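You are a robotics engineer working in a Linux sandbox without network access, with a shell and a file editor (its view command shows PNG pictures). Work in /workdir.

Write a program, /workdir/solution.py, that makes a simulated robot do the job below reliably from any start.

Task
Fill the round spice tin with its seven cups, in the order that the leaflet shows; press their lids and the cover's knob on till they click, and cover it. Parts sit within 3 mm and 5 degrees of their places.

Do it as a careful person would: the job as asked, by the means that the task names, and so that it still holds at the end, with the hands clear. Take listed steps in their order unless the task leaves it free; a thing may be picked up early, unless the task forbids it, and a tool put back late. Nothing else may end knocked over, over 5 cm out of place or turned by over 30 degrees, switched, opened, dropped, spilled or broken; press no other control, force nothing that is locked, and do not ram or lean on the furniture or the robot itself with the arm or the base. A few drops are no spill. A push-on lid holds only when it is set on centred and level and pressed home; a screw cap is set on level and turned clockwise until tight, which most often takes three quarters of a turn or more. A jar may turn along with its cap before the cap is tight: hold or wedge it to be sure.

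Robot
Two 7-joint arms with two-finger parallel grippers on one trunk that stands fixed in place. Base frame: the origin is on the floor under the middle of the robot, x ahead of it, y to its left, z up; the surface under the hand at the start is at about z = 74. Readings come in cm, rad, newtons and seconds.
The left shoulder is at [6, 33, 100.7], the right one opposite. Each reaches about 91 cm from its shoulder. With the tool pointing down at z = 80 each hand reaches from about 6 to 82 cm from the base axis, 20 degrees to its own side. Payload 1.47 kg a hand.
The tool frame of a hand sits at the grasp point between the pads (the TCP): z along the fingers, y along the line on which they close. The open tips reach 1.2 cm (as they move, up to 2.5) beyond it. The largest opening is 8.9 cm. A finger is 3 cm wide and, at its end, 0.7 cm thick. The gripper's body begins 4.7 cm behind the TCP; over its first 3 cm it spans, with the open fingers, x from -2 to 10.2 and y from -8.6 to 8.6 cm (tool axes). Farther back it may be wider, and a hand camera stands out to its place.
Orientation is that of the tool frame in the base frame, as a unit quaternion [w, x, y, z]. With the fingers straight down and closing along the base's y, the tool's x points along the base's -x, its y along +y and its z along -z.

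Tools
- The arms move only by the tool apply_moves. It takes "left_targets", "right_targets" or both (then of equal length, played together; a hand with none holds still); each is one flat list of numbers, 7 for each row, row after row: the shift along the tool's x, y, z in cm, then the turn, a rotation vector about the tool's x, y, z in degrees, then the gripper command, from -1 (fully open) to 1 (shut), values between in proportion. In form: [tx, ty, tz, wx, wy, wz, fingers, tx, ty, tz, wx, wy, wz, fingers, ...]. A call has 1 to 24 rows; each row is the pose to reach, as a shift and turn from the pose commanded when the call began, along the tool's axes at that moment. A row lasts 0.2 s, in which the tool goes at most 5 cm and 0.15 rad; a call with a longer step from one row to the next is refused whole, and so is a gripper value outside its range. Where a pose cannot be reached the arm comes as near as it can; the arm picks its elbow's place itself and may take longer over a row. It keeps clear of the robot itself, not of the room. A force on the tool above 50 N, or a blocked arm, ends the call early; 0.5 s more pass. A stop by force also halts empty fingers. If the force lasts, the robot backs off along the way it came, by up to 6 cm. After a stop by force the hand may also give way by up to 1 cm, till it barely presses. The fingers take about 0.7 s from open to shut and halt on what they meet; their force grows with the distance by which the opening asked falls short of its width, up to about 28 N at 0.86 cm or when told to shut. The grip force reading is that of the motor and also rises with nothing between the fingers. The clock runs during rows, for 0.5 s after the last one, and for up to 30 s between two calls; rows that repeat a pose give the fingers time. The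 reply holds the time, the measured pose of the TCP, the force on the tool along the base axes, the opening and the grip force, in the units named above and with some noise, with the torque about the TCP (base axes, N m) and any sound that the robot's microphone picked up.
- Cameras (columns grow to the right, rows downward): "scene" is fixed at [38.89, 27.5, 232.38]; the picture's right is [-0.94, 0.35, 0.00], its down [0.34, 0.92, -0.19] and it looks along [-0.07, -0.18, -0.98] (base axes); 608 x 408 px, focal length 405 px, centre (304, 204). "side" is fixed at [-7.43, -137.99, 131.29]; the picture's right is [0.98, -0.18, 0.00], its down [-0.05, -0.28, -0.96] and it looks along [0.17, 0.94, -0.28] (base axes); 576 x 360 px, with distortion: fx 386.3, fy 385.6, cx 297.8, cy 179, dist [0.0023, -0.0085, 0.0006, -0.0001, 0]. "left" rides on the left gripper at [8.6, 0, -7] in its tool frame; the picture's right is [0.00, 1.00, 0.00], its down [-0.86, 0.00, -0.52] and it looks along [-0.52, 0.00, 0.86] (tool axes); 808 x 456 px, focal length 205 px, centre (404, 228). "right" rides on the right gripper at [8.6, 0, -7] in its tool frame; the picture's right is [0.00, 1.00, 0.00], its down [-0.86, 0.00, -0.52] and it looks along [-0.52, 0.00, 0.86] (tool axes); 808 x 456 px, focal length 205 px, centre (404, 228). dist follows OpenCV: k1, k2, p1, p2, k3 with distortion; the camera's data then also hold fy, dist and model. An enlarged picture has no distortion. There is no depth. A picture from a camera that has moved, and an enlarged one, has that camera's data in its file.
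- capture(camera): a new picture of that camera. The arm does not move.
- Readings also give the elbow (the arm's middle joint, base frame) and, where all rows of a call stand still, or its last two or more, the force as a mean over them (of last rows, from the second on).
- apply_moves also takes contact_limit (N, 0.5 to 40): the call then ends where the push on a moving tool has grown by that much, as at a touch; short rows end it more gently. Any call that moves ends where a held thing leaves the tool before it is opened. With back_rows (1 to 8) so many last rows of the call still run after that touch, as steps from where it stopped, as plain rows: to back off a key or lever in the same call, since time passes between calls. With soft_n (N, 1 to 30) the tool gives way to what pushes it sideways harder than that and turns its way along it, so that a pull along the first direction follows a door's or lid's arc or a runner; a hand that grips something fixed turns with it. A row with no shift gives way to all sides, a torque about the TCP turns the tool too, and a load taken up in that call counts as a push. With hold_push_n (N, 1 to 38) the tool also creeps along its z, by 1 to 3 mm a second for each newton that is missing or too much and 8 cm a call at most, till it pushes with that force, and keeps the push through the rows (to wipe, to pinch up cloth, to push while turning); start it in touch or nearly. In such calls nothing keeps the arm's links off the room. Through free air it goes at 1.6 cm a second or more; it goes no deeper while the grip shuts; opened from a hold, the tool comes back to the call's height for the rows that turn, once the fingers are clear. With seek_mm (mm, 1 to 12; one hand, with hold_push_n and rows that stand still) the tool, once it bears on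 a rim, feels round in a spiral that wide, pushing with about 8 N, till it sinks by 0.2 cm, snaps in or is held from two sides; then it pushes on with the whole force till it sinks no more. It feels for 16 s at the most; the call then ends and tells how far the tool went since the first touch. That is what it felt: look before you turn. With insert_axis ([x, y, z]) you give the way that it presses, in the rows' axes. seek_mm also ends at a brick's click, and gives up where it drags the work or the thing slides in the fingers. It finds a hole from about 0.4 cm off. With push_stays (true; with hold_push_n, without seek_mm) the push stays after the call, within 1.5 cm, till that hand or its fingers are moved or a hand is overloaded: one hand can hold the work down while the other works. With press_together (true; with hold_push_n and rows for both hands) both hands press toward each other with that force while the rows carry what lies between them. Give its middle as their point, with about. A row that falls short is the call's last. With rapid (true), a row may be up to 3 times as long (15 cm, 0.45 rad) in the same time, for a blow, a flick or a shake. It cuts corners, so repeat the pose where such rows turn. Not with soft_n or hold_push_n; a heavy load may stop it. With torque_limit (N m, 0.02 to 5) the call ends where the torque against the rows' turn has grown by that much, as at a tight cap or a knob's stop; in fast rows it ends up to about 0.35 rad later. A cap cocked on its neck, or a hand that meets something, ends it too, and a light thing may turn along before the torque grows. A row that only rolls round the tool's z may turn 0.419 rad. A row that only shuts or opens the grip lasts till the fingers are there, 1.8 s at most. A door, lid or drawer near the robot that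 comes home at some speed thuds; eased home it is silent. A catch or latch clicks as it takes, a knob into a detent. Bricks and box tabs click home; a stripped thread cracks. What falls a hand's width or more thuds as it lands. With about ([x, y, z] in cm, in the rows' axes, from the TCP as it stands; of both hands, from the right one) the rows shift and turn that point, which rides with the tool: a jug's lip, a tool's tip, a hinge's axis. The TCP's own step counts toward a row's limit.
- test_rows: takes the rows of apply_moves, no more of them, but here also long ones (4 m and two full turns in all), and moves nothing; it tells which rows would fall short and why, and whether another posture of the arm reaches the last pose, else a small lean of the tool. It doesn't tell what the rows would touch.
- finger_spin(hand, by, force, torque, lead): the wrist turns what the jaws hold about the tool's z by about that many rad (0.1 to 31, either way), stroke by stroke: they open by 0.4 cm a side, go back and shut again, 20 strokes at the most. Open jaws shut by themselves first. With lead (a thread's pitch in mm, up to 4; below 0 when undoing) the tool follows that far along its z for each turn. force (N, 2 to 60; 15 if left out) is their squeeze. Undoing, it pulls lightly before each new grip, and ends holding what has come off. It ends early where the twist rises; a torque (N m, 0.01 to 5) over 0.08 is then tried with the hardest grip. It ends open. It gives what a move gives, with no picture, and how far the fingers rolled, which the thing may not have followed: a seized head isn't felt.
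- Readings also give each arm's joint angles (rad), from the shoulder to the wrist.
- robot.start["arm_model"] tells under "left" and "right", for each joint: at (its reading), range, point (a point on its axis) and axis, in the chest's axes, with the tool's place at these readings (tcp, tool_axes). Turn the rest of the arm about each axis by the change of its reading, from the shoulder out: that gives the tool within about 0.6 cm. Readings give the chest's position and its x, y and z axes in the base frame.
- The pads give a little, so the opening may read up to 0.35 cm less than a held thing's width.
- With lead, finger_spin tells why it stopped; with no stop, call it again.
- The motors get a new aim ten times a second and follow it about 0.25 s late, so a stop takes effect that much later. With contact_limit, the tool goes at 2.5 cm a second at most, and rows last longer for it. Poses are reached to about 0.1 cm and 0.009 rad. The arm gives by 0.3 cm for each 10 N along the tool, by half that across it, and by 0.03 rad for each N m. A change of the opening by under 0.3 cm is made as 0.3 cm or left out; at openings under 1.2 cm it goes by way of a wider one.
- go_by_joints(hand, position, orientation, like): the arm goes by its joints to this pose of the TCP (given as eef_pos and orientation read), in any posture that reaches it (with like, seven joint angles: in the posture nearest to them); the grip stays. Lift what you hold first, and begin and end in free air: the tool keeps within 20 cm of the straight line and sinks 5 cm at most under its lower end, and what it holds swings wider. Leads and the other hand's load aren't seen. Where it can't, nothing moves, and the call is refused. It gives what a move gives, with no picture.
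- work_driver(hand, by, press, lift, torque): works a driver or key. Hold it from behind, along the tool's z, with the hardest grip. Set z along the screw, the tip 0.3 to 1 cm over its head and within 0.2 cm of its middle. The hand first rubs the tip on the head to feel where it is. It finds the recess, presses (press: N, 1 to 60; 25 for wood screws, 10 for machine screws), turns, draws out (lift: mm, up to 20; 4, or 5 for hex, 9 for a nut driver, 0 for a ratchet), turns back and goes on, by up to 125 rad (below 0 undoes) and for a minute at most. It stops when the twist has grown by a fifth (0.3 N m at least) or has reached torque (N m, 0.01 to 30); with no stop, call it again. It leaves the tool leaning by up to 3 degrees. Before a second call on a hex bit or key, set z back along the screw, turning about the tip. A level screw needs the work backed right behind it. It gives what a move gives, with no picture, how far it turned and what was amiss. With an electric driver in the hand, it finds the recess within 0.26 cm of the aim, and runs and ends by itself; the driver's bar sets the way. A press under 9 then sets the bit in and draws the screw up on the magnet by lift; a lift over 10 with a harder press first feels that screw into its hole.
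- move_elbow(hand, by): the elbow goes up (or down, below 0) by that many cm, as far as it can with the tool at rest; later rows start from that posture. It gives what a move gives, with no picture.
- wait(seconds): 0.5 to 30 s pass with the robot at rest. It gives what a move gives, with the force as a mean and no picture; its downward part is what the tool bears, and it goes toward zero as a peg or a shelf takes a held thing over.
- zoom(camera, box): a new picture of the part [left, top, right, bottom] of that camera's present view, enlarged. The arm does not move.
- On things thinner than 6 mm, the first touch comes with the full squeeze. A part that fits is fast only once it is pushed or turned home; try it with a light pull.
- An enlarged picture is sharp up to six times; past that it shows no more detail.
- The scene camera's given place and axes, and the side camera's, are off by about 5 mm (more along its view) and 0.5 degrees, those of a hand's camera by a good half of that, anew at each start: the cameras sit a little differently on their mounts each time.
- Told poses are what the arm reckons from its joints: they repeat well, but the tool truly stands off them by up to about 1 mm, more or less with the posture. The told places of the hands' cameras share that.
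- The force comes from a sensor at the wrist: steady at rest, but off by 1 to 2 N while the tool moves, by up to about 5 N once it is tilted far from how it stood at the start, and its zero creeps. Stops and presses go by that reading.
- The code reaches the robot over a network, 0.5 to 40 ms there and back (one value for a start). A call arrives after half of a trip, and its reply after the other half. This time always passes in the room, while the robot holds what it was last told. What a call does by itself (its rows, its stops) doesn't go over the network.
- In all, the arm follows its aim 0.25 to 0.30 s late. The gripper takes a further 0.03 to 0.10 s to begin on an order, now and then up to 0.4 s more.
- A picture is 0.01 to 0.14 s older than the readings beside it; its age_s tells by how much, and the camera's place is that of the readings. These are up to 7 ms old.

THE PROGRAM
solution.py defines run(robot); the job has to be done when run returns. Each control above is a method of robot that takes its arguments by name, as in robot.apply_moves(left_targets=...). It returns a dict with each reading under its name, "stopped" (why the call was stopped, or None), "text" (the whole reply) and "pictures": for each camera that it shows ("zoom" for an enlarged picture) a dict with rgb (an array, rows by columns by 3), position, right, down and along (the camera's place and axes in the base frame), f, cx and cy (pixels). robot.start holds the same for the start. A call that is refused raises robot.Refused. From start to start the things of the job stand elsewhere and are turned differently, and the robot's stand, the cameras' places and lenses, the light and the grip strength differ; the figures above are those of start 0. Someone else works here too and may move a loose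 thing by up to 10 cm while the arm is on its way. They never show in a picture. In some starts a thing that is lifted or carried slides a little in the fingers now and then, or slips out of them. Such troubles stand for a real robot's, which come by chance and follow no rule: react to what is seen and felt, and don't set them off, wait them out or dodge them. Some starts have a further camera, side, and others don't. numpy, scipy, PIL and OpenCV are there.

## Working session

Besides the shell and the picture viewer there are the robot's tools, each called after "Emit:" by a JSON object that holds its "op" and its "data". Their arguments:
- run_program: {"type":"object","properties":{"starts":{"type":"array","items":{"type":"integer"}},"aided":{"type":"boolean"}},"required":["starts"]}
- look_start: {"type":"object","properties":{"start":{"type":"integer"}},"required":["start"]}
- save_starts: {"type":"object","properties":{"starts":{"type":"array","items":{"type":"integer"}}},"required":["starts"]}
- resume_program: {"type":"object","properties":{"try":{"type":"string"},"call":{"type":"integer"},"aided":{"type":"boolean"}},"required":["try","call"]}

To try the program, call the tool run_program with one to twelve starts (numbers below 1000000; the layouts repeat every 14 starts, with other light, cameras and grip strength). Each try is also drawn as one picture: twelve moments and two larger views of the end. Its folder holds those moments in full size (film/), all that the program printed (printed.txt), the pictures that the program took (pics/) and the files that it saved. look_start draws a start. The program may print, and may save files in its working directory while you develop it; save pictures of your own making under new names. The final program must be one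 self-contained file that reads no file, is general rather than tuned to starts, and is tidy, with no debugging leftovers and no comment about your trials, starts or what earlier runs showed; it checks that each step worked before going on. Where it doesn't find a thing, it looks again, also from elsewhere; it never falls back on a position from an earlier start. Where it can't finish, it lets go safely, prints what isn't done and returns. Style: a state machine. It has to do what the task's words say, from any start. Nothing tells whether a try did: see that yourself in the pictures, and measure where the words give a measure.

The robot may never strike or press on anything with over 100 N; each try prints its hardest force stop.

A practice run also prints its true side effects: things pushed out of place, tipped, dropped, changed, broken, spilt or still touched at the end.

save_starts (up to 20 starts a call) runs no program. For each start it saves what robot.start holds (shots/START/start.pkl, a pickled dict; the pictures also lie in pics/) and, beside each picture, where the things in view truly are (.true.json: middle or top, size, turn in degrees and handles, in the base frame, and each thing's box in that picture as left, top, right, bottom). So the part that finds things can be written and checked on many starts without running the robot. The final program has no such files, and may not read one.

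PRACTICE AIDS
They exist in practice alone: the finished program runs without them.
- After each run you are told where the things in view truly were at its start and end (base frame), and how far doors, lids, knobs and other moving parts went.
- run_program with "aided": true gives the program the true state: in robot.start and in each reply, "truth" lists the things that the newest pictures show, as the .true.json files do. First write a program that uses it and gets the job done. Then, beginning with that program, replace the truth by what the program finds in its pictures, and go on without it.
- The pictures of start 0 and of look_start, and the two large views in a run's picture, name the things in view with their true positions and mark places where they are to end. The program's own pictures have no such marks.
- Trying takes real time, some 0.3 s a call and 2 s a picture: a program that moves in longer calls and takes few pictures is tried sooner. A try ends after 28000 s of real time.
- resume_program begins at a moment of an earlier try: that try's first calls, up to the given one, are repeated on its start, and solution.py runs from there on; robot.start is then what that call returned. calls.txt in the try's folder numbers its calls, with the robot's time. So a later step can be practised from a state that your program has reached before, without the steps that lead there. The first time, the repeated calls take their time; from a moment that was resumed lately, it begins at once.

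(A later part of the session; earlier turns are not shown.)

Emit:
{"op": "run_program", "data": {"starts": [504,505,506,507,508,509,510,511,512,513,514,515], "aided": false}}

```text
start 504: the program ran to its end; ended at 951 s after 647 calls; force stops 0; side effects: none; picture: runs/038_start504/film.png
truly, at the start (base frame, cm): turmeric cup middle [49.8, 9.3, 76.0], turned 69.0 degrees; chilli powder cup middle [79.5, -31.6, 76.0], turned 130.0 degrees; urad dal cup middle [47.4, -14.9, 76.0], turned -18.0 degrees; mustard seed cup middle [48.1, -7.6, 76.0], turned 92.0 degrees; masoor dal cup middle [61.7, -30.0, 76.0], turned 100.0 degrees; cardamom cup middle [34.7, -10.8, 76.0], turned -34.0 degrees; cumin cup middle [48.3, 0.2, 76.0], turned 101.0 degrees; big steel cover middle [71.0, 25.7, 75.2], turned 87.0 degrees; window cup lid middle [53.9, 17.6, 75.0], turned -72.0 degrees; window cup lid middle [41.6, 15.5, 75.0], turned 76.0 degrees; window cup lid middle [53.8, 30.5, 75.0], turned 179.0 degrees; window cup lid middle [91.5, -23.9, 75.0], turned -48.0 degrees; window cup lid middle [63.1, -22.3, 75.0], turned -81.0 degrees; window cup lid middle [71.2, -23.0, 75.0], turned -25.0 degrees; window cup lid middle [62.6, -11.9, 75.0], turned -179.0 degrees; black cover knob middle [76.0, -16.4, 75.4], turned -174.0 degrees
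truly, at the end (base frame, cm): turmeric cup middle [65.1, 2.2, 76.4], turned 70.0 degrees; chilli powder cup middle [65.1, -3.8, 76.4], turned -150.0 degrees; urad dal cup middle [70.5, -0.8, 76.4], turned -11.0 degrees; mustard seed cup middle [70.5, 5.2, 76.4], turned 168.0 degrees; masoor dal cup middle [65.2, 8.4, 76.4], turned -137.0 degrees; cardamom cup middle [59.8, 5.4, 76.4], turned -19.0 degrees; cumin cup middle [59.8, -0.7, 76.4], turned 81.0 degrees; big steel cover middle [65.1, 2.2, 80.8], turned 66.0 degrees; window cup lid middle [70.5, 5.2, 78.7], turned -78.0 degrees; window cup lid middle [70.5, -0.8, 78.7], turned 49.0 degrees; window cup lid middle [65.1, 2.2, 78.7], turned 154.0 degrees; window cup lid middle [65.2, 8.4, 78.7], turned -5.0 degrees; window cup lid middle [59.8, -0.7, 78.7], turned -58.0 degrees; window cup lid middle [59.8, 5.4, 78.7], turned 2.0 degrees; window cup lid middle [65.1, -3.8, 78.7], turned 151.0 degrees; black cover knob middle [65.1, 2.2, 82.3], turned 152.0 degrees
The tin is filled and covered.

start 505: the program ran to its end; ended at 1054 s after 680 calls; force stops 0; side effects: none; picture: runs/038_start505/film.png
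truly, at the start (base frame, cm): turmeric cup middle [45.0, -6.7, 76.0], turned 20.0 degrees; chilli powder cup middle [75.8, -18.5, 76.0], turned 72.0 degrees; urad dal cup middle [35.3, -17.8, 76.0], turned 17.0 degrees; mustard seed cup middle [64.9, -18.2, 76.0], turned 69.0 degrees; masoor dal cup middle [88.7, -38.5, 76.0], turned -166.0 degrees; cardamom cup middle [67.3, -34.1, 76.0], turned 154.0 degrees; cumin cup middle [44.5, -23.5, 76.0], turned 130.0 degrees; big steel cover middle [78.6, 19.2, 75.2], turned 74.0 degrees; window cup lid middle [50.1, 8.3, 75.0], turned 104.0 degrees; window cup lid middle [40.5, 20.3, 75.0], turned -2.0 degrees; window cup lid middle [61.6, 32.4, 75.0], turned 106.0 degrees; window cup lid middle [67.0, -26.9, 75.0], turned 81.0 degrees; window cup lid middle [47.4, -15.6, 75.0], turned 87.0 degrees; window cup lid middle [55.0, -26.9, 75.0], turned 113.0 degrees; window cup lid middle [75.2, -37.3, 75.0], turned -171.0 degrees; black cover knob middle [86.9, -30.4, 75.4], turned 68.0 degrees
truly, at the end (base frame, cm): turmeric cup middle [67.5, -1.4, 76.4], turned 14.0 degrees; chilli powder cup middle [66.3, -7.5, 76.4], turned 98.0 degrees; urad dal cup middle [72.2, -5.3, 76.4], turned 176.0 degrees; mustard seed cup middle [73.4, 0.7, 76.4], turned 83.0 degrees; masoor dal cup middle [68.6, 4.7, 76.4], turned -165.0 degrees; cardamom cup middle [62.9, 2.8, 76.4], turned 105.0 degrees; cumin cup middle [61.6, -3.4, 76.4], turned 122.0 degrees; big steel cover middle [67.5, -1.3, 80.8], turned 56.0 degrees; window cup lid middle [73.4, 0.7, 78.7], turned 114.0 degrees; window cup lid middle [67.5, -1.4, 78.8], turned -11.0 degrees; window cup lid middle [72.2, -5.3, 78.7], turned 76.0 degrees; window cup lid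 middle [62.9, 2.8, 78.7], turned 106.0 degrees; window cup lid middle [66.3, -7.5, 78.7], turned 88.0 degrees; window cup lid middle [61.6, -3.4, 78.7], turned 134.0 degrees; window cup lid middle [68.6, 4.7, 78.7], turned -136.0 degrees; black cover knob middle [67.5, -1.3, 82.3], turned 70.0 degrees
The tin is filled and covered.

start 506: the program ran to its end; ended at 1038 s after 681 calls; force stops 0; side effects: none; picture: runs/038_start506/film.png
truly, at the start (base frame, cm): turmeric cup middle [45.0, -11.0, 76.0], turned 144.0 degrees; chilli powder cup middle [91.5, -15.7, 76.0], turned 138.0 degrees; urad dal cup middle [51.5, -28.6, 76.0], turned -176.0 degrees; mustard seed cup middle [42.3, 15.1, 76.0], turned -86.0 degrees; masoor dal cup middle [56.0, -19.0, 76.0], turned -145.0 degrees; cardamom cup middle [54.3, -10.8, 76.0], turned 84.0 degrees; cumin cup middle [35.0, -26.2, 76.0], turned 4.0 degrees; big steel cover middle [66.3, 28.9, 75.2], turned 92.0 degrees; window cup lid middle [33.9, 15.9, 75.0], turned 35.0 degrees; window cup lid middle [36.0, 36.4, 75.0], turned -145.0 degrees; window cup lid middle [47.2, 36.8, 75.0], turned 143.0 degrees; window cup lid middle [66.4, -18.6, 75.0], turned 60.0 degrees; window cup lid middle [69.8, -30.3, 75.0], turned 42.0 degrees; window cup lid middle [75.7, -14.6, 75.0], turned 105.0 degrees; window cup lid middle [44.1, -20.8, 75.0], turned -72.0 degrees; black cover knob middle [89.3, -29.8, 75.4], turned -98.0 degrees
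truly, at the end (base frame, cm): turmeric cup middle [59.2, 4.0, 76.4], turned 163.0 degrees; chilli powder cup middle [59.4, -2.2, 76.4], turned -112.0 degrees; urad dal cup middle [64.6, 1.0, 76.4], turned 138.0 degrees; mustard seed cup middle [64.5, 7.0, 76.4], turned -34.0 degrees; masoor dal cup middle [59.1, 10.0, 76.4], turned -71.0 degrees; cardamom cup middle [53.8, 6.9, 76.4], turned 104.0 degrees; cumin cup middle [53.9, 0.9, 76.4], turned 5.0 degrees; big steel cover middle [59.2, 4.0, 80.8], turned 68.0 degrees; window cup lid middle [64.5, 7.0, 78.7], turned 162.0 degrees; window cup lid middle [53.8, 6.9, 78.7], turned 41.0 degrees; window cup lid middle [59.4, -2.2, 78.7], turned 104.0 degrees; window cup lid middle [53.9, 0.9, 78.7], turned 82.0 degrees; window cup lid middle [59.1, 10.0, 78.7], turned 78.0 degrees; window cup lid middle [64.6, 1.0, 78.7], turned 120.0 degrees; window cup lid middle [59.2, 4.0, 78.7], turned -56.0 degrees; black cover knob middle [59.2, 4.0, 82.3], turned -80.0 degrees
The tin is filled and covered.

start 507: the program ran to its end; ended at 940 s after 617 calls; force stops 0; side effects: none; picture: runs/038_start507/film.png
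truly, at the start (base frame, cm): turmeric cup middle [78.1, -28.3, 76.0], turned -154.0 degrees; chilli powder cup middle [62.4, -8.1, 76.0], turned 109.0 degrees; urad dal cup middle [49.5, -20.4, 76.0], turned -18.0 degrees; mustard seed cup middle [38.1, 9.8, 76.0], turned -6.0 degrees; masoor dal cup middle [50.9, -27.7, 76.0], turned -88.0 degrees; cardamom cup middle [65.2, -28.2, 76.0], turned 77.0 degrees; cumin cup middle [37.1, -26.8, 76.0], turned -112.0 degrees; big steel cover middle [64.4, 30.3, 75.2], turned 90.0 degrees; window cup lid middle [49.2, 26.2, 75.0], turned 112.0 degrees; window cup lid middle [36.2, 22.8, 75.0], turned 180.0 degrees; window cup lid middle [32.3, 31.9, 75.0], turned -89.0 degrees; window cup lid middle [42.9, -8.3, 75.0], turned 150.0 degrees; window cup lid middle [51.6, -11.3, 75.0], turned -78.0 degrees; window cup lid middle [71.5, -8.8, 75.0], turned 66.0 degrees; window cup lid middle [68.8, -20.9, 75.0], turned -177.0 degrees; black cover knob middle [43.4, -34.6, 75.4], turned -126.0 degrees
truly, at the end (base frame, cm): turmeric cup middle [58.5, 6.5, 76.4], turned -120.0 degrees; chilli powder cup middle [58.6, 0.4, 76.4], turned 44.0 degrees; urad dal cup middle [63.9, 3.5, 76.4], turned -113.0 degrees; mustard seed cup middle [63.9, 9.5, 76.4], turned 57.0 degrees; masoor dal cup middle [58.7, 12.7, 76.4], turned 2.0 degrees; cardamom cup middle [53.2, 9.8, 76.4], turned 10.0 degrees; cumin cup middle [53.1, 3.5, 76.4], turned -107.0 degrees; big steel cover middle [58.5, 6.6, 80.8], turned 65.0 degrees; window cup lid middle [58.6, 0.4, 78.7], turned 89.0 degrees; window cup lid middle [58.7, 12.7, 78.7], turned -57.0 degrees; window cup lid middle [53.1, 3.5, 78.7], turned -118.0 degrees; window cup lid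 middle [63.9, 3.5, 78.7], turned 171.0 degrees; window cup lid middle [63.9, 9.5, 78.7], turned -56.0 degrees; window cup lid middle [53.2, 9.8, 78.7], turned 46.0 degrees; window cup lid middle [58.5, 6.5, 78.7], turned -151.0 degrees; black cover knob middle [58.5, 6.6, 82.3], turned -24.0 degrees
The tin is filled and covered.

start 508: the program ran to its end; ended at 1798 s after 1322 calls; force stops 0; side effects: none; picture: runs/038_start508/film.png
truly, at the start (base frame, cm): turmeric cup middle [52.2, -3.8, 76.0], turned 126.0 degrees; chilli powder cup middle [67.6, -12.6, 76.0], turned 103.0 degrees; urad dal cup middle [59.1, -19.6, 76.0], turned 95.0 degrees; mustard seed cup middle [46.4, 18.2, 76.0], turned -127.0 degrees; masoor dal cup middle [60.1, -11.4, 76.0], turned 107.0 degrees; cardamom cup middle [49.9, 4.0, 76.0], turned 158.0 degrees; cumin cup middle [80.3, 3.7, 76.0], turned -19.0 degrees; big steel cover middle [68.5, 36.6, 75.2], turned 91.0 degrees; window cup lid middle [51.1, 27.0, 75.0], turned 106.0 degrees; window cup lid middle [37.6, 30.4, 75.0], turned -2.0 degrees; window cup lid middle [40.6, 43.6, 75.0], turned 91.0 degrees; window cup lid middle [51.0, -20.5, 75.0], turned -11.0 degrees; window cup lid middle [76.3, -16.8, 75.0], turned 97.0 degrees; window cup lid middle [77.8, -4.8, 75.0], turned 22.0 degrees; window cup lid middle [92.0, -23.7, 75.0], turned 132.0 degrees; black cover knob middle [45.3, -8.8, 75.4], turned -167.0 degrees
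truly, at the end (base frame, cm): turmeric cup middle [64.0, 13.3, 76.4], turned 145.0 degrees; chilli powder cup middle [64.5, 7.0, 76.4], turned 168.0 degrees; urad dal cup middle [69.5, 10.7, 76.4], turned 100.0 degrees; mustard seed cup middle [69.1, 16.7, 76.4], turned -72.0 degrees; masoor dal cup middle [63.4, 19.5, 76.4], turned 63.0 degrees; cardamom cup middle [58.2, 15.9, 76.4], turned 159.0 degrees; cumin cup middle [58.8, 9.6, 76.4], turned 154.0 degrees; big steel cover middle [68.5, 36.6, 75.2], turned 91.0 degrees; window cup lid middle [69.5, 10.7, 78.7], turned 89.0 degrees; window cup lid middle [69.1, 16.7, 78.7], turned 116.0 degrees; window cup lid middle [64.5, 7.0, 78.7], turned 50.0 degrees; window cup lid middle [64.0, 13.3, 78.7], turned 21.0 degrees; window cup lid middle [58.2, 15.9, 78.7], turned 126.0 degrees; window cup lid middle [58.8, 9.6, 78.7], turned 47.0 degrees; window cup lid middle [66.5, 9.5, 79.2], turned 41.0 degrees; black cover knob middle [45.3, -8.8, 75.4], turned -167.0 degrees
In approach: the turmeric is not to be seen where it was.
In carry: the right arm was stopped (right hand): the held thing left the tool.
In survey: cannot find the lid.
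In survey: cannot find the lid.
In survey: cannot find the lid.
In survey: cannot find the lid.
In survey: cannot find the lid.
In survey: cannot find the lid.
In survey: cannot find the lid.
In survey: cannot find the lid.
In survey: cannot find the lid.
In survey: cannot find the lid.
Not done: lid, knob, cover.

start 509: the program ran to its end; ended at 935 s after 611 calls; force stops 0; side effects: none; picture: runs/038_start509/film.png
truly, at the start (base frame, cm): turmeric cup middle [74.2, -14.3, 76.0], turned 116.0 degrees; chilli powder cup middle [82.8, -17.7, 76.0], turned -45.0 degrees; urad dal cup middle [35.4, -9.5, 76.0], turned 133.0 degrees; mustard seed cup middle [45.3, 9.5, 76.0], turned 100.0 degrees; masoor dal cup middle [37.2, 3.4, 76.0], turned 143.0 degrees; cardamom cup middle [58.4, 3.6, 76.0], turned 78.0 degrees; cumin cup middle [55.2, -16.7, 76.0], turned 155.0 degrees; big steel cover middle [67.7, 39.2, 75.2], turned 89.0 degrees; window cup lid middle [62.0, 57.4, 75.0], turned 138.0 degrees; window cup lid middle [50.9, 34.2, 75.0], turned 92.0 degrees; window cup lid middle [34.8, 43.0, 75.0], turned -1.0 degrees; window cup lid middle [73.7, -0.6, 75.0], turned -31.0 degrees; window cup lid middle [44.7, -15.1, 75.0], turned 92.0 degrees; window cup lid middle [47.2, -0.9, 75.0], turned 37.0 degrees; window cup lid middle [55.8, -8.6, 75.0], turned 113.0 degrees; black cover knob middle [76.8, 9.9, 75.4], turned 19.0 degrees
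truly, at the end (base frame, cm): turmeric cup middle [60.3, 17.7, 76.4], turned 144.0 degrees; chilli powder cup middle [60.0, 11.6, 76.4], turned 149.0 degrees; urad dal cup middle [65.7, 14.5, 76.4], turned 144.0 degrees; mustard seed cup middle [65.8, 20.6, 76.4], turned 155.0 degrees; masoor dal cup middle [60.7, 24.0, 76.4], turned 93.0 degrees; cardamom cup middle [55.1, 21.2, 76.4], turned 101.0 degrees; cumin cup middle [54.8, 15.0, 76.4], turned 118.0 degrees; big steel cover middle [60.3, 17.8, 80.8], turned 68.0 degrees; window cup lid middle [60.7, 24.0, 78.7], turned -136.0 degrees; window cup lid middle [65.7, 14.5, 78.7], turned 73.0 degrees; window cup lid middle [55.1, 21.2, 78.7], turned -173.0 degrees; window cup lid middle [65.8, 20.6, 78.7], turned -16.0 degrees; window cup lid middle [60.0, 11.6, 78.7], turned 121.0 degrees; window cup lid middle [60.3, 17.7, 78.7], turned 61.0 degrees; window cup lid middle [54.8, 15.0, 78.7], turned 133.0 degrees; black cover knob middle [60.3, 17.8, 82.3], turned 126.0 degrees
The tin is filled and covered.

start 510: the program ran to its end; ended at 1914 s after 1378 calls; force stops 0; side effects: none; picture: runs/038_start510/film.png
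truly, at the start (base frame, cm): turmeric cup middle [71.7, 18.3, 76.0], turned 96.0 degrees; chilli powder cup middle [64.2, 7.9, 76.0], turned -77.0 degrees; urad dal cup middle [59.7, 0.1, 76.0], turned 97.0 degrees; mustard seed cup middle [53.9, 16.1, 76.0], turned 108.0 degrees; masoor dal cup middle [42.4, 4.5, 76.0], turned -171.0 degrees; cardamom cup middle [63.1, 15.2, 76.0], turned 88.0 degrees; cumin cup middle [57.4, 6.8, 76.0], turned 107.0 degrees; big steel cover middle [65.7, 57.1, 75.2], turned 101.0 degrees; window cup lid middle [38.1, 60.0, 75.0], turned -152.0 degrees; window cup lid middle [44.6, 29.9, 75.0], turned 38.0 degrees; window cup lid middle [44.3, 44.0, 75.0], turned -8.0 degrees; window cup lid middle [73.9, 10.0, 75.0], turned 111.0 degrees; window cup lid middle [69.0, -1.6, 75.0], turned 81.0 degrees; window cup lid middle [80.5, 18.2, 75.0], turned 107.0 degrees; window cup lid middle [38.5, 15.3, 75.0], turned 158.0 degrees; black cover knob middle [87.5, 7.7, 75.4], turned -98.0 degrees
truly, at the end (base frame, cm): turmeric cup middle [62.1, 31.5, 76.4], turned 107.0 degrees; chilli powder cup middle [63.3, 25.4, 76.4], turned -138.0 degrees; urad dal cup middle [67.9, 29.6, 76.4], turned 97.0 degrees; mustard seed cup middle [66.9, 35.5, 76.4], turned 164.0 degrees; masoor dal cup middle [61.0, 37.6, 76.4], turned 148.0 degrees; cardamom cup middle [56.3, 33.6, 76.4], turned 85.0 degrees; cumin cup middle [57.5, 27.6, 76.4], turned 162.0 degrees; big steel cover middle [65.7, 57.1, 75.2], turned 101.0 degrees; window cup lid middle [56.3, 33.6, 78.7], turned 167.0 degrees; window cup lid middle [63.3, 25.4, 78.7], turned 35.0 degrees; window cup lid middle [57.5, 27.6, 78.7], turned -27.0 degrees; window cup lid middle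 [67.9, 29.6, 78.7], turned 127.0 degrees; window cup lid middle [66.9, 35.5, 78.7], turned 126.0 degrees; window cup lid middle [85.9, 15.9, 75.1], turned 72.0 degrees; window cup lid middle [62.1, 31.5, 78.7], turned -174.0 degrees; black cover knob middle [87.5, 7.7, 75.4], turned -98.0 degrees
In grasp: the left arm was stopped in row 5 (left hand): the held thing left the tool.
In grasp: the fingers do not hold the lid.
In approach: the lid has moved.
In approach: the lid has moved.
In grasp: the fingers do not hold the lid.
In grasp: the fingers do not hold the lid.
In grasp: the fingers do not hold the lid.
In grasp: the fingers do not hold the lid.
In grasp: the fingers do not hold the lid.
In grasp: the fingers do not hold the lid.
In grasp: the fingers do not hold the lid.
Not done: lid, knob, cover.

start 511: the program ran to its end; ended at 992 s after 657 calls; force stops 0; side effects: none; picture: runs/038_start511/film.png
truly, at the start (base frame, cm): turmeric cup middle [43.2, -1.2, 76.0], turned -31.0 degrees; chilli powder cup middle [67.7, -22.5, 76.0], turned 91.0 degrees; urad dal cup middle [32.9, -0.6, 76.0], turned 14.0 degrees; mustard seed cup middle [49.6, 25.4, 76.0], turned -140.0 degrees; masoor dal cup middle [58.2, -22.0, 76.0], turned 81.0 degrees; cardamom cup middle [31.4, -13.4, 76.0], turned 9.0 degrees; cumin cup middle [48.3, -13.4, 76.0], turned 159.0 degrees; big steel cover middle [68.2, 33.1, 75.2], turned 89.0 degrees; window cup lid middle [37.2, 20.4, 75.0], turned -51.0 degrees; window cup lid middle [57.8, 48.3, 75.0], turned -71.0 degrees; window cup lid middle [45.7, 43.1, 75.0], turned 75.0 degrees; window cup lid middle [60.6, -13.8, 75.0], turned -26.0 degrees; window cup lid middle [45.0, -21.4,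 75.0], turned -168.0 degrees; window cup lid middle [74.7, -5.1, 75.0], turned 97.0 degrees; window cup lid middle [73.9, -15.8, 75.0], turned -178.0 degrees; black cover knob middle [87.4, -18.2, 75.4], turned 153.0 degrees
truly, at the end (base frame, cm): turmeric cup middle [59.9, 9.8, 76.4], turned -11.0 degrees; chilli powder cup middle [59.7, 3.5, 76.4], turned 157.0 degrees; urad dal cup middle [65.1, 6.6, 76.4], turned 27.0 degrees; mustard seed cup middle [65.1, 12.6, 76.4], turned -98.0 degrees; masoor dal cup middle [59.9, 15.8, 76.4], turned 40.0 degrees; cardamom cup middle [54.5, 12.7, 76.4], turned 20.0 degrees; cumin cup middle [54.3, 6.7, 76.4], turned 152.0 degrees; big steel cover middle [59.8, 9.7, 80.8], turned 66.0 degrees; window cup lid middle [59.9, 15.8, 78.7], turned -46.0 degrees; window cup lid middle [54.5, 12.7, 78.7], turned -5.0 degrees; window cup lid middle [54.3, 6.7, 78.7], turned 31.0 degrees; window cup lid middle [65.1, 12.6, 78.7], turned -4.0 degrees; window cup lid middle [59.9, 9.8, 78.7], turned -147.0 degrees; window cup lid middle [65.1, 6.6, 78.7], turned 95.0 degrees; window cup lid middle [59.7, 3.5, 78.7], turned -144.0 degrees; black cover knob middle [59.8, 9.7, 82.3], turned -177.0 degrees
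The tin is filled and covered.

start 512: the program ran to its end; ended at 1022 s after 678 calls; force stops 0; side effects: none; picture: runs/038_start512/film.png
truly, at the start (base frame, cm): turmeric cup middle [42.4, -24.4, 76.0], turned -149.0 degrees; chilli powder cup middle [62.6, -13.3, 76.0], turned 70.0 degrees; urad dal cup middle [40.3, 3.0, 76.0], turned -89.0 degrees; mustard seed cup middle [51.4, -4.5, 76.0], turned 87.0 degrees; masoor dal cup middle [30.7, -16.0, 76.0], turned -71.0 degrees; cardamom cup middle [67.3, -21.2, 76.0], turned -132.0 degrees; cumin cup middle [50.0, -16.0, 76.0], turned 14.0 degrees; big steel cover middle [66.0, 43.4, 75.2], turned -4.0 degrees; window cup lid middle [43.6, 29.4, 75.0], turned -95.0 degrees; window cup lid middle [30.0, 24.7, 75.0], turned -47.0 degrees; window cup lid middle [34.3, 11.4, 75.0], turned -66.0 degrees; window cup lid middle [73.8, -3.3, 75.0], turned 100.0 degrees; window cup lid middle [71.8, -11.8, 75.0], turned -94.0 degrees; window cup lid middle [42.3, -4.2, 75.0], turned -161.0 degrees; window cup lid middle [76.7, -22.3, 75.0], turned 99.0 degrees; black cover knob middle [86.8, -22.3, 75.4], turned 136.0 degrees
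truly, at the end (base frame, cm): turmeric cup middle [59.0, 11.4, 76.4], turned -121.0 degrees; chilli powder cup middle [59.2, 5.4, 76.4], turned 136.0 degrees; urad dal cup middle [64.4, 8.6, 76.4], turned -86.0 degrees; mustard seed cup middle [64.2, 14.7, 76.4], turned 158.0 degrees; masoor dal cup middle [59.0, 17.8, 76.4], turned -58.0 degrees; cardamom cup middle [53.7, 14.6, 76.4], turned 175.0 degrees; cumin cup middle [53.8, 8.3, 76.4], turned 11.0 degrees; big steel cover middle [59.0, 11.5, 80.8], turned -36.0 degrees; window cup lid middle [64.4, 8.6, 78.7], turned -113.0 degrees; window cup lid middle [53.8, 8.3, 78.7], turned -55.0 degrees; window cup lid middle [64.2, 14.7, 78.7], turned -46.0 degrees; window cup lid middle [53.7, 14.6, 78.7], turned 86.0 degrees; window cup lid middle [59.2, 5.4, 78.7], turned -76.0 degrees; window cup lid middle [59.0, 11.4, 78.7], turned -138.0 degrees; window cup lid middle [59.0, 17.8, 78.7], turned 135.0 degrees; black cover knob middle [59.0, 11.5, 82.3], turned -156.0 degrees
The tin is filled and covered.

start 513: the program ran to its end; ended at 2447 s after 1580 calls; force stops 0; side effects: none; picture: runs/038_start513/film.png
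truly, at the start (base frame, cm): turmeric cup middle [39.7, 16.1, 76.0], turned 155.0 degrees; chilli powder cup middle [67.1, -1.1, 76.0], turned 98.0 degrees; urad dal cup middle [45.0, -10.4, 76.0], turned -31.0 degrees; mustard seed cup middle [44.2, -0.1, 76.0], turned -12.0 degrees; masoor dal cup middle [55.6, -18.6, 76.0], turned -90.0 degrees; cardamom cup middle [70.6, -22.1, 76.0], turned -82.0 degrees; cumin cup middle [35.0, -5.7, 76.0], turned 7.0 degrees; big steel cover middle [69.4, 42.7, 75.2], turned 86.0 degrees; window cup lid middle [47.8, 36.8, 75.0], turned 85.0 degrees; window cup lid middle [55.3, 52.2, 75.0], turned 3.0 degrees; window cup lid middle [40.0, 26.1, 75.0], turned -2.0 degrees; window cup lid middle [80.8, -19.7, 75.0], turned 179.0 degrees; window cup lid middle [55.9, -8.2, 75.0], turned -127.0 degrees; window cup lid middle [65.0, -9.1, 75.0], turned 58.0 degrees; window cup lid middle [75.1, -10.4, 75.0], turned 72.0 degrees; black cover knob middle [58.5, -0.2, 75.4], turned 82.0 degrees
truly, at the end (base frame, cm): turmeric cup middle [61.4, 14.3, 76.4], turned -173.0 degrees; chilli powder cup middle [61.1, 8.0, 76.4], turned 157.0 degrees; urad dal cup middle [66.7, 11.0, 76.4], turned -29.0 degrees; mustard seed cup middle [66.8, 17.1, 76.4], turned 58.0 degrees; masoor dal cup middle [61.7, 20.3, 76.4], turned -133.0 degrees; cardamom cup middle [56.2, 17.6, 76.4], turned 38.0 degrees; cumin cup middle [55.9, 11.4, 76.4], turned -21.0 degrees; big steel cover middle [69.4, 42.8, 75.2], turned 86.0 degrees; window cup lid middle [66.7, 11.0, 78.7], turned 56.0 degrees; window cup lid middle [61.7, 20.3, 78.7], turned 67.0 degrees; window cup lid middle [66.8, 17.1, 78.7], turned -5.0 degrees; window cup lid middle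 [56.2, 17.6, 78.7], turned -149.0 degrees; window cup lid middle [55.9, 11.4, 78.7], turned -111.0 degrees; window cup lid middle [61.4, 14.3, 78.7], turned 75.0 degrees; window cup lid middle [61.1, 8.0, 78.7], turned 111.0 degrees; black cover knob middle [69.4, 42.8, 76.8], turned 158.0 degrees
In grasp: the left arm was stopped in row 5 (left hand): the held thing left the tool.
In recover: the turmeric cannot be put back.
In carry: the right arm was stopped (right hand): the held thing left the tool.
In set_down: the knob does not go into its place.
In grasp: the fingers do not hold the knob.
In grasp: the fingers do not hold the knob.
In grasp: the fingers do not hold the knob.
In grasp: the fingers do not hold the knob.
In grasp: the fingers do not hold the knob.
In grasp: the fingers do not hold the knob.
In grasp: the fingers do not hold the knob.
In grasp: the fingers do not hold the knob.
In grasp: the fingers do not hold the knob.
Not done: knob, cover.

start 514: the program ran to its end; ended at 936 s after 628 calls; force stops 0; side effects: none; picture: runs/038_start514/film.png
truly, at the start (base frame, cm): turmeric cup middle [69.7, -7.2, 76.0], turned 59.0 degrees; chilli powder cup middle [78.2, 10.2, 76.0], turned 96.0 degrees; urad dal cup middle [37.8, -13.4, 76.0], turned -29.0 degrees; mustard seed cup middle [48.3, 13.5, 76.0], turned -30.0 degrees; masoor dal cup middle [80.9, -12.8, 76.0], turned -126.0 degrees; cardamom cup middle [66.5, 1.9, 76.0], turned 92.0 degrees; cumin cup middle [47.1, 5.0, 76.0], turned -14.0 degrees; big steel cover middle [74.2, 40.9, 75.2], turned 85.0 degrees; window cup lid middle [58.2, 56.2, 75.0], turned -147.0 degrees; window cup lid middle [57.9, 37.3, 75.0], turned 111.0 degrees; window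 cup lid middle [46.1, 41.7, 75.0], turned -24.0 degrees; window cup lid middle [51.3, -14.1, 75.0], turned -47.0 degrees; window cup lid middle [72.4, -15.8, 75.0], turned -162.0 degrees; window cup lid middle [73.7, 2.0, 75.0], turned 93.0 degrees; window cup lid middle [49.8, -4.8, 75.0], turned 29.0 degrees; black cover knob middle [57.2, 2.6, 75.4], turned 109.0 degrees
truly, at the end (base frame, cm): turmeric cup middle [63.2, 18.1, 76.4], turned 77.0 degrees; chilli powder cup middle [63.0, 11.9, 76.4], turned 24.0 degrees; urad dal cup middle [68.5, 14.7, 76.4], turned -19.0 degrees; mustard seed cup middle [68.9, 20.7, 76.4], turned 19.0 degrees; masoor dal cup middle [63.7, 24.3, 76.4], turned -140.0 degrees; cardamom cup middle [58.1, 21.5, 76.4], turned 72.0 degrees; cumin cup middle [57.7, 15.3, 76.4], turned 36.0 degrees; big steel cover middle [63.4, 18.0, 80.8], turned 64.0 degrees; window cup lid middle [63.7, 24.3, 78.7], turned -75.0 degrees; window cup lid middle [63.2, 18.1, 78.7], turned 92.0 degrees; window cup lid middle [68.9, 20.7, 78.7], turned -47.0 degrees; window cup lid middle [58.1, 21.5, 78.7], turned -35.0 degrees; window cup lid middle [57.7, 15.3, 78.7], turned -133.0 degrees; window cup lid middle [63.0, 11.9, 78.7], turned 97.0 degrees; window cup lid middle [68.5, 14.7, 78.7], turned 54.0 degrees; black cover knob middle [63.4, 18.0, 82.3], turned 147.0 degrees
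The tin is filled and covered.

start 515: the program ran to its end; ended at 1036 s after 702 calls; force stops 0; side effects: none; picture: runs/038_start515/film.png
truly, at the start (base frame, cm): turmeric cup middle [74.2, -26.1, 76.0], turned 177.0 degrees; chilli powder cup middle [67.0, -7.0, 76.0], turned 80.0 degrees; urad dal cup middle [31.8, 6.9, 76.0], turned -16.0 degrees; mustard seed cup middle [42.8, 8.8, 76.0], turned -119.0 degrees; masoor dal cup middle [62.4, -24.8, 76.0], turned -81.0 degrees; cardamom cup middle [59.2, -13.1, 76.0], turned -178.0 degrees; cumin cup middle [39.4, -4.1, 76.0], turned 10.0 degrees; big steel cover middle [68.4, 33.4, 75.2], turned 89.0 degrees; window cup lid middle [49.9, 29.2, 75.0], turned -65.0 degrees; window cup lid middle [42.7, 38.0, 75.0], turned -84.0 degrees; window cup lid middle [43.9, 18.0, 75.0], turned 11.0 degrees; window cup lid middle [45.1, -16.3, 75.0], turned 11.0 degrees; window cup lid middle [82.5, -21.2, 75.0], turned -82.0 degrees; window cup lid middle [75.1, 0.5, 75.0], turned 88.0 degrees; window cup lid middle [67.6, -17.5, 75.0], turned -85.0 degrees; black cover knob middle [75.3, -16.7, 75.4], turned -120.0 degrees
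truly, at the end (base frame, cm): turmeric cup middle [60.5, 8.4, 76.4], turned -152.0 degrees; chilli powder cup middle [60.2, 2.4, 76.4], turned 146.0 degrees; urad dal cup middle [65.6, 5.2, 76.4], turned -15.0 degrees; mustard seed cup middle [65.8, 11.4, 76.4], turned -44.0 degrees; masoor dal cup middle [60.8, 14.6, 76.4], turned 0.0 degrees; cardamom cup middle [55.1, 11.8, 76.4], turned 179.0 degrees; cumin cup middle [54.9, 5.7, 76.4], turned -14.0 degrees; big steel cover middle [60.4, 8.5, 80.8], turned 64.0 degrees; window cup lid middle [60.5, 8.4, 78.7], turned -85.0 degrees; window cup lid middle [55.1, 11.8, 78.7], turned -116.0 degrees; window cup lid middle [60.2, 2.4, 78.7], turned 3.0 degrees; window cup lid middle [54.9, 5.7, 78.7], turned 26.0 degrees; window cup lid middle [60.8, 14.6, 78.7], turned -50.0 degrees; window cup lid middle [65.6, 5.2, 78.7], turned 88.0 degrees; window cup lid middle [65.8, 11.4, 78.7], turned -63.0 degrees; black cover knob middle [60.4, 8.5, 82.3], turned -131.0 degrees
In approach: the mustard is not to be seen where it was.
The tin is filled and covered.
```

```bash
cd /workdir; for s in 508 510 513; do ls runs/038_start$s; ls runs/038_start$s/pics | wc -l; grep -n -i "left the tool" runs/038_start$s/calls.txt | cut -c1-250; done; head -5 runs/038_start508/calls.txt | cut -c1-300; cat tmp/build.sh; ls tmp
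```

```text
calls.txt
film
film.png
pics
printed.txt
solution.py
774
calls.txt
film
film.png
pics
printed.txt
solution.py
778
calls.txt
film
film.png
pics
printed.txt
solution.py
878
1 3.7 s go_by_joints
2 7.3 s go_by_joints
3 8.8 s go_by_joints
4 9.7 s go_by_joints
5 12.8 s go_by_joints
cd /workdir; cat src/p*.py tmp/tail.py | sed "s/^FAULTS=()/FAULTS=($1)/" > solution.py; python3 -c "import ast;ast.parse(open('solution.py').read())"
a.png
b.png
build.sh
cal0L.npy
cmp.py
common.py
d1.py
d10.py
d2.py
d3.py
d4.py
d5.py
d6.py
d7.py
d8.py
d9.py
drop.py
e.py
e1.py
e10.py
e11.py
e12.py
e13.py
e2.py
e3.py
e4.py
e5.py
e6.py
e7.py
e8.py
e9.py
ed.py
expA.py
f1.py
f2.py
f3.py
f4.py
f5.py
f6.py
f7.py
f8.py
f9.py
g.png
g1.py
g2.png
g2.py
g3.py
g4.py
grid.py
h1.py
ik.py
k1.py
k2.py
k3.py
k4.py
k5.py
kin.py
kin2.py
l1.py
lay.py
ly.py
m0.png
m1.png
m1.py
m2.py
m3.py
mkres.py
mont.py
n1.py
n2.py
n3.py
n4.py
n5.py
o.txt
o1.txt
o2.txt
plan.sh
pr.py
q.py
r79.png
r80.png
r81.png
show.sh
solution_v23.py
st.py
sub.py
t1.py
t2.py
tail.py
v.py
w.py
w2.py
why.py
```

View /workdir/runs/038_start508/film.png

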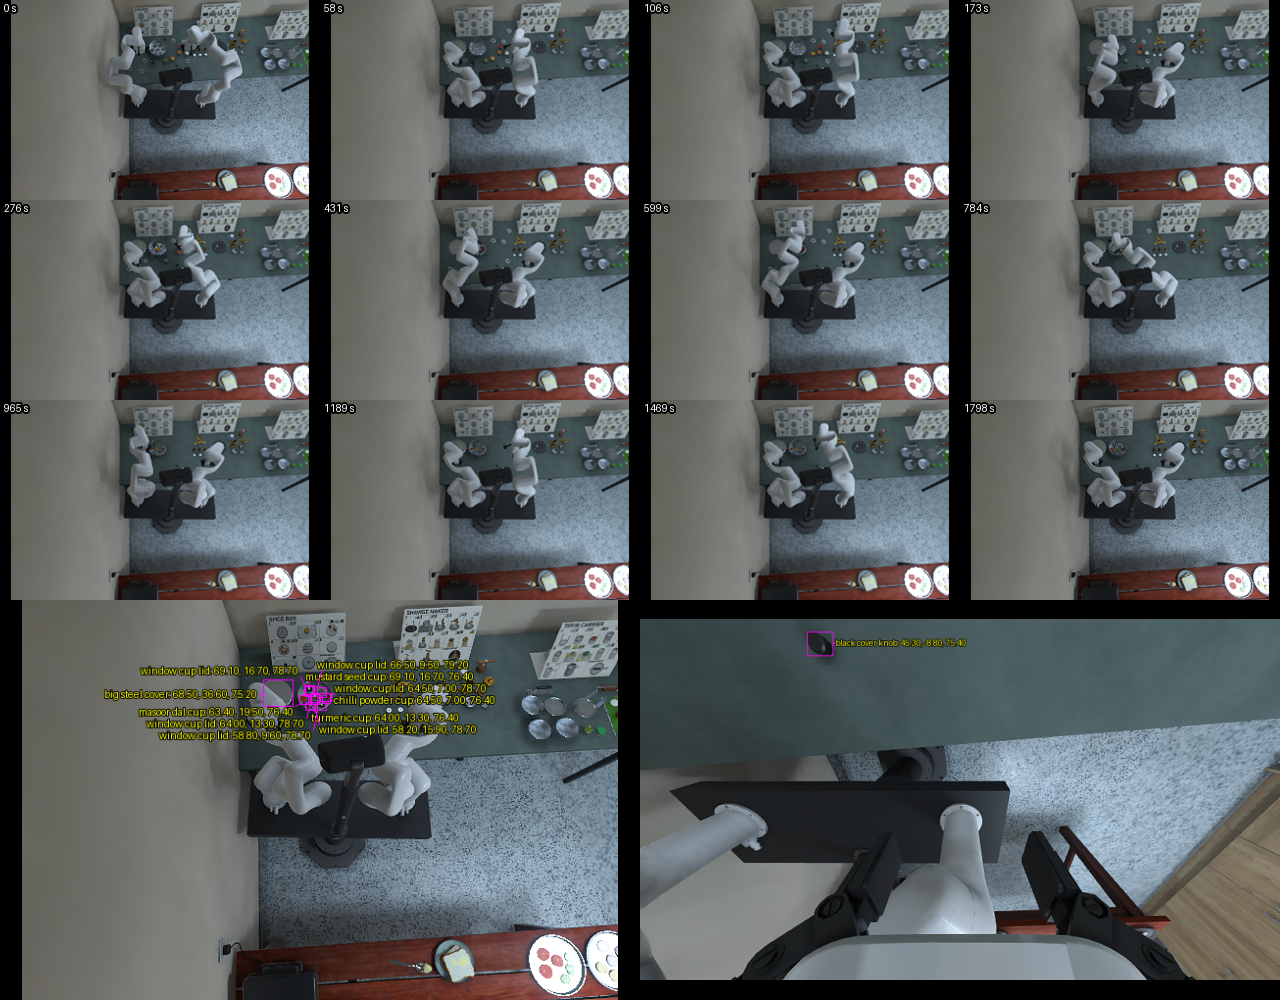

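View /workdir/runs/038_start510/film.png

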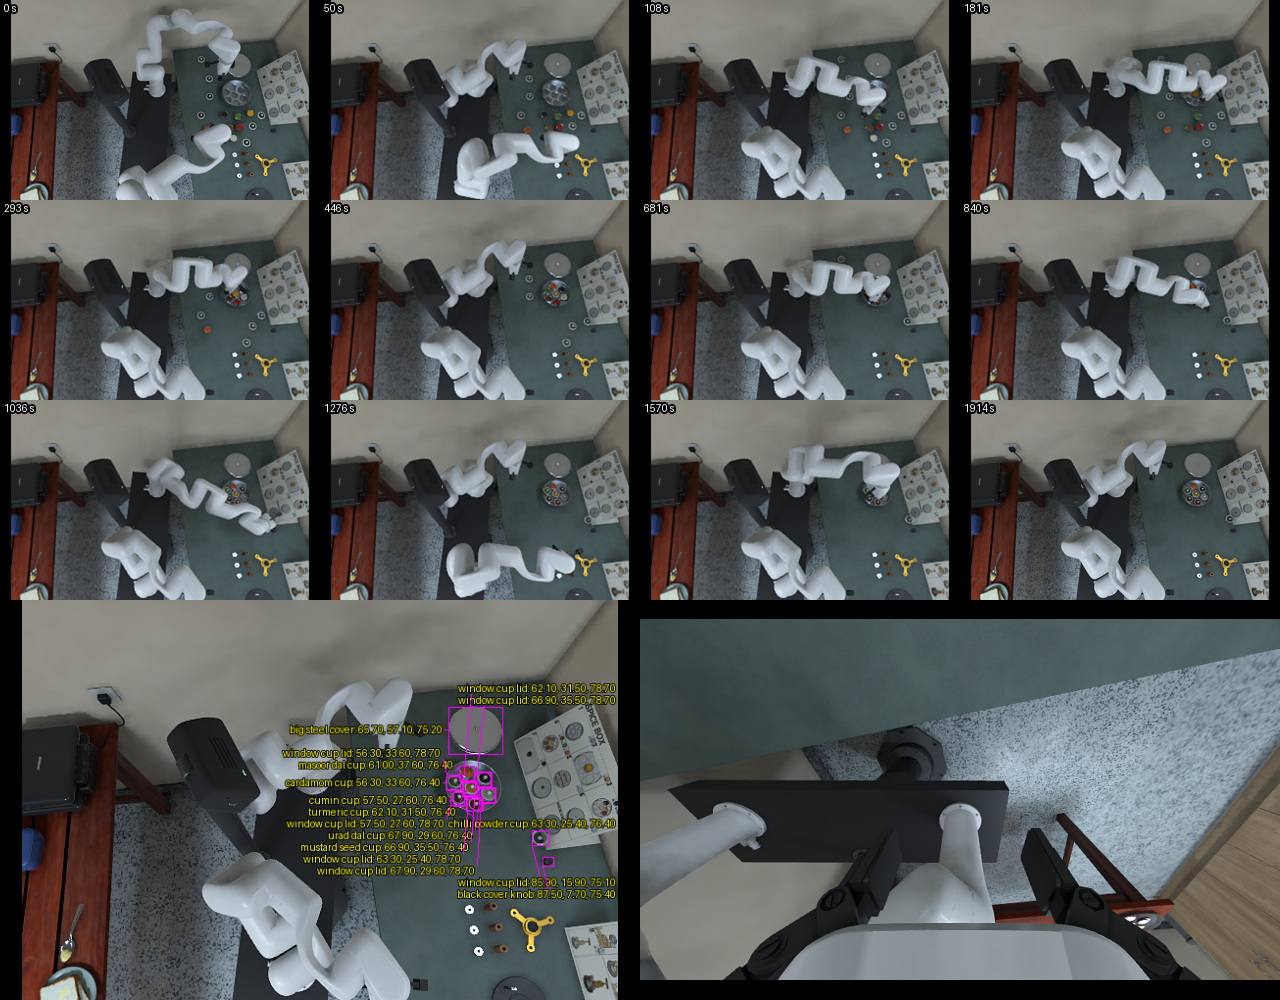

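```bash
cd /workdir && cat tmp/tail.py; cat tmp/mont.py; cat tmp/mkres.py; cat tmp/sub.py; ls runs/038_start510/pics | tail -30; tail -40 runs/038_start510/calls.txt
```

```text
# ---- debugging tail
import pickle,time as _time
FAULTS=()
np.set_printoptions(precision=2,suppress=True,linewidth=200)
class Spy:
    def __init__(s,robot):
        s.r=robot;s.start=robot.start;s.Refused=robot.Refused;s.pics=[];s.log=open('log.txt','w');s.n=0;s.job=None;s.state='';s.clock=0
    def __getattr__(s,name):
        f=getattr(s.r,name)
        def call(**kw):
            s.n+=1;r=f(**kw);j=s.job
            if name=='zoom':
                a=next(a for a in j.arms if a.name==kw['camera']);p=dict(r['pictures']['zoom'])
                p['rgb']=cv2.imencode('.jpg',p['rgb'],[cv2.IMWRITE_JPEG_QUALITY,93,cv2.IMWRITE_JPEG_SAMPLING_FACTOR,cv2.IMWRITE_JPEG_SAMPLING_FACTOR_444])[1]
                s.pics.append(dict(p,call=s.n,arm=a.name,pos=a.pos,rot=a.rot,width=a.width,lean=a.lean,yaw=a.yaw,state=s.state,box=kw['box'],truth=r.get('truth'),mount=a.mount_error.copy(),tint=a.table_tint,
                    thing=j.things.index(j.thing) if j.thing else None,base=j.things.index(j.base) if j.base else None,grip=j.grip,
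                    things=[(t.kind,t.name,t.foot.copy(),j.things.index(t.base) if t.base else None,t.fast,t.yaw) for t in j.things]))
                print(s.n,'zoom',kw['camera'],kw['box'],file=s.log)
            else:
                h=kw.get('hand') or ('left' if 'left_targets' in kw else 'right');s.clock=r['clock']
                print(s.n,r['clock'],name[:5],h[0],r[h+'_eef_pos'],'f',r[h+'_ft_force'],'tq',r[h+'_wrist_torque'],'w',r[h+'_grip_width'],'q',np.round(r[h+'_joint angles'],2),(r['stopped'] or '')[:75],r.get('heard') or '','OUT' if 'out of reach' in r['text'] else '',file=s.log)
                for l in r['text'].split('\n'):
                    if 'leant' in l or 'hardest' in l and l!=s.__dict__.get('hard'): print(s.n,l);s.hard=l
                if r.get('heard') and r.get('heard')!='snap': print(s.n,'heard',r['heard'])
            s.log.flush();return r
        return call
def _wrap(job,spy,name,faults):
    f=getattr(job,name)
    def g():
        spy.state=name;t=job.thing
        print('==',name,t and t.name,t and t.foot,file=spy.log)
        try:
            if t and (name,t.name) in faults and job.plan.spot is None:
                faults.remove((name,t.name));raise Trouble('injected')
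            if t and (name,t.name,'quit') in faults: return job.give_up
            return f()
        except (Trouble,spy.Refused) as e:
            print('!!',e,file=spy.log);print(f'[call {spy.n}]',end=' ');raise
    g.__name__=name;setattr(job,name,g)
_fp=feeling_pattern;_fit=View.fit;_id=identify
def run(robot):
    global feeling_pattern,identify
    spy=Spy(robot);job=Job(spy);spy.job=job;faults=list(FAULTS)
    def feeling_pattern(*a):
        for o in _fp(*a): print('   probe',o,file=spy.log);yield o
    def fit(self,foot,rings,bands,*a):
        r=_fit(self,foot,rings,bands,*a)
        if bands!=(0.45,0.2): print('   fit',spy.state,[k for k in OUTLINES if OUTLINES[k]==rings][0],'share',round(r[2],2),'swell',round(r[1]*rings[0].radius,3),'slant',round(self.slant(foot),2),r[0],file=spy.log)
        return r
    View.fit=fit
    def identify(s,w,t):
        G=_id(s,w,t);print('   identify',t,len(G),len(w),sorted((round(float(sum(x.score for x in g[:3])),2),g[0].name) for g in G)[:3],file=spy.log);return G
    for n in 'begin survey choose look approach straddle put_aside grasp carry aim set_down release check press finish recover give_up'.split(): _wrap(job,spy,n,faults)
    if "prepare" in globals(): prepare(job)
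    try: job.run()
    finally:
        for p in spy.pics:
            a=next(a for a in job.arms if a.name==p['arm']);p['tint'],p['mount']=a.table_tint,a.mount_error
        pickle.dump(spy.pics[:150],open('pics.pkl','wb'));pickle.dump(spy.pics[150:300],open('pics2.pkl','wb'));pickle.dump(spy.pics[300:450],open('pics3.pkl','wb'));spy.log.close();print('calls',spy.n,'clock',spy.clock)
import pickle,numpy as np,cv2,json
from PIL import Image
ims=[]
for s in range(14):
    d=pickle.load(open(f'shots/{s}/start.pkl','rb'))
    p=d['pictures']['scene']
    im=p['rgb'].copy(); print(s,{c:(q['rgb'].shape,q['f']) for c,q in d['pictures'].items()},p['position'],d['left_eef_pos'],d['right_eef_pos'])
    im=cv2.resize(im,(608,408))
    cv2.putText(im,str(s),(5,25),0,1,(255,255,0),2)
    ims.append(im)
for k in range(2):
    a=ims[k*7:k*7+7]+[ims[0]*0]*2
    Image.fromarray(np.vstack([np.hstack(a[i*3:i*3+3]) for i in range(3)])).save(f'tmp/m{k}.png')
for s in range(14):
    T={}
    for c in ['scene','left','right','side']:
        try: t=json.load(open(f'shots/{s}/pics/000_{c}.true.json'))['things']
        except: continue
        for x in t: T[(x['name'],tuple(x['centre']))]=x
    print('---',s,len(T))
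    for k in sorted(T): print('  ',k,T[k]['size'],T[k]['yaw'],T[k]['tilt'],T[k]['foot_top_z'],{a:b for a,b in T[k].items() if a not in('name','centre','size','yaw','tilt','foot_top_z','box')})
# builds a test rig that starts the job in the middle of an earlier try
exec(open('/workdir/tmp/common.py').read())
import base64,zlib
d,seated,fallen,arm=sys.argv[1],int(sys.argv[2]),sys.argv[3],sys.argv[4]
sc,V,pl=runscene(d,0);P=runpics(d)
data=dict(bare=np.float16(sc.bare),room=np.float16(np.minimum(sc.room,30)),things=[t.foot for t in sc.things],yaw=sc.tin.yaw,arms={p['arm']:(p['mount'],p['tint']) for p in P})
blob=base64.b64encode(zlib.compress(pickle.dumps(data))).decode()
os.system('sh /workdir/tmp/build.sh')
open('/workdir/solution.py','a').write(f'''
PATIENCE={sys.argv[5] if len(sys.argv)>5 else 10}
def prepare(job):
    import base64,zlib
    D=pickle.loads(zlib.decompress(base64.b64decode("{blob}")))
    sc=Scene.__new__(Scene);sc.things=job.things;sc.tin,sc.cover=sc.named('tin'),sc.named('cover');sc.bare=np.float32(D['bare']);sc.room=np.float32(D['room'])
    for t,f in zip(job.things,D['things']): t.foot=f
    sc.tin.yaw=D['yaw']
    for t in job.things[:{seated}]: t.base=sc.tin;t.seated=True;t.foot=sc.seat(t,sc.tin)
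    for a in job.arms: a.mount_error,a.table_tint=D['arms'][a.name];a.yaw,a.lean=round(a.yaw),round(a.lean)
    job.scene=job.planner.scene=sc;job.arm=job.arms[{int(arm=='r')}]
    for t in job.things: t.tipped=not {seated} and t.kind in PROFILES
    job.thing=sc.named("{fallen}");job.grip=np.zeros(3) if {seated} else None;job.begin=job.recover
''')
print(len(blob))
def sub(f,a,b):
    f='/workdir/src/'+f;s=open(f).read();assert s.count(a)==1,(f,a,s.count(a));open(f,'w').write(s.replace(a,b))
def cut(f,a,b,new):
    f='/workdir/src/'+f;s=open(f).read();i=s.index(a);j=s.index(b,i) if b else len(s);open(f,'w').write(s[:i]+new+s[j:])
944_zoom.json
944_zoom.png
946_zoom.json
946_zoom.png
951_zoom.json
951_zoom.png
953_zoom.json
953_zoom.png
956_zoom.json
956_zoom.png
958_zoom.json
958_zoom.png
961_zoom.json
961_zoom.png
963_zoom.json
963_zoom.png
973_zoom.json
973_zoom.png
976_zoom.json
976_zoom.png
980_zoom.json
980_zoom.png
991_zoom.json
991_zoom.png
993_zoom.json
993_zoom.png
996_zoom.json
996_zoom.png
999_zoom.json
999_zoom.png
1339 1856.0 s zoom
1340 1860.6 s go_by_joints
1341 1860.6 s zoom
1342 1865.5 s go_by_joints
1343 1867.3 s go_by_joints
1344 1868.3 s go_by_joints
1345 1870.0 s go_by_joints
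1346 1870.0 s zoom
1347 1872.3 s go_by_joints
1348 1872.3 s zoom
1349 1874.6 s go_by_joints
1350 1875.8 s go_by_joints
1351 1875.8 s zoom
1352 1877.4 s go_by_joints
1353 1877.4 s zoom
1354 1879.3 s go_by_joints
1355 1880.8 s go_by_joints
1356 1880.8 s zoom
1357 1883.1 s go_by_joints
1358 1883.1 s zoom
1359 1884.8 s go_by_joints
1360 1887.1 s go_by_joints
1361 1888.3 s go_by_joints
1362 1890.0 s go_by_joints
1363 1890.0 s zoom
1364 1891.5 s go_by_joints
1365 1891.5 s zoom
1366 1893.8 s go_by_joints
1367 1895.0 s go_by_joints
1368 1895.0 s zoom
1369 1896.7 s go_by_joints
1370 1896.7 s zoom
1371 1898.5 s go_by_joints
1372 1900.0 s go_by_joints
1373 1900.1 s zoom
1374 1902.3 s go_by_joints
1375 1902.3 s zoom
1376 1911.5 s go_by_joints
1377 1913.0 s go_by_joints
1378 1914.2 s go_by_joints
```

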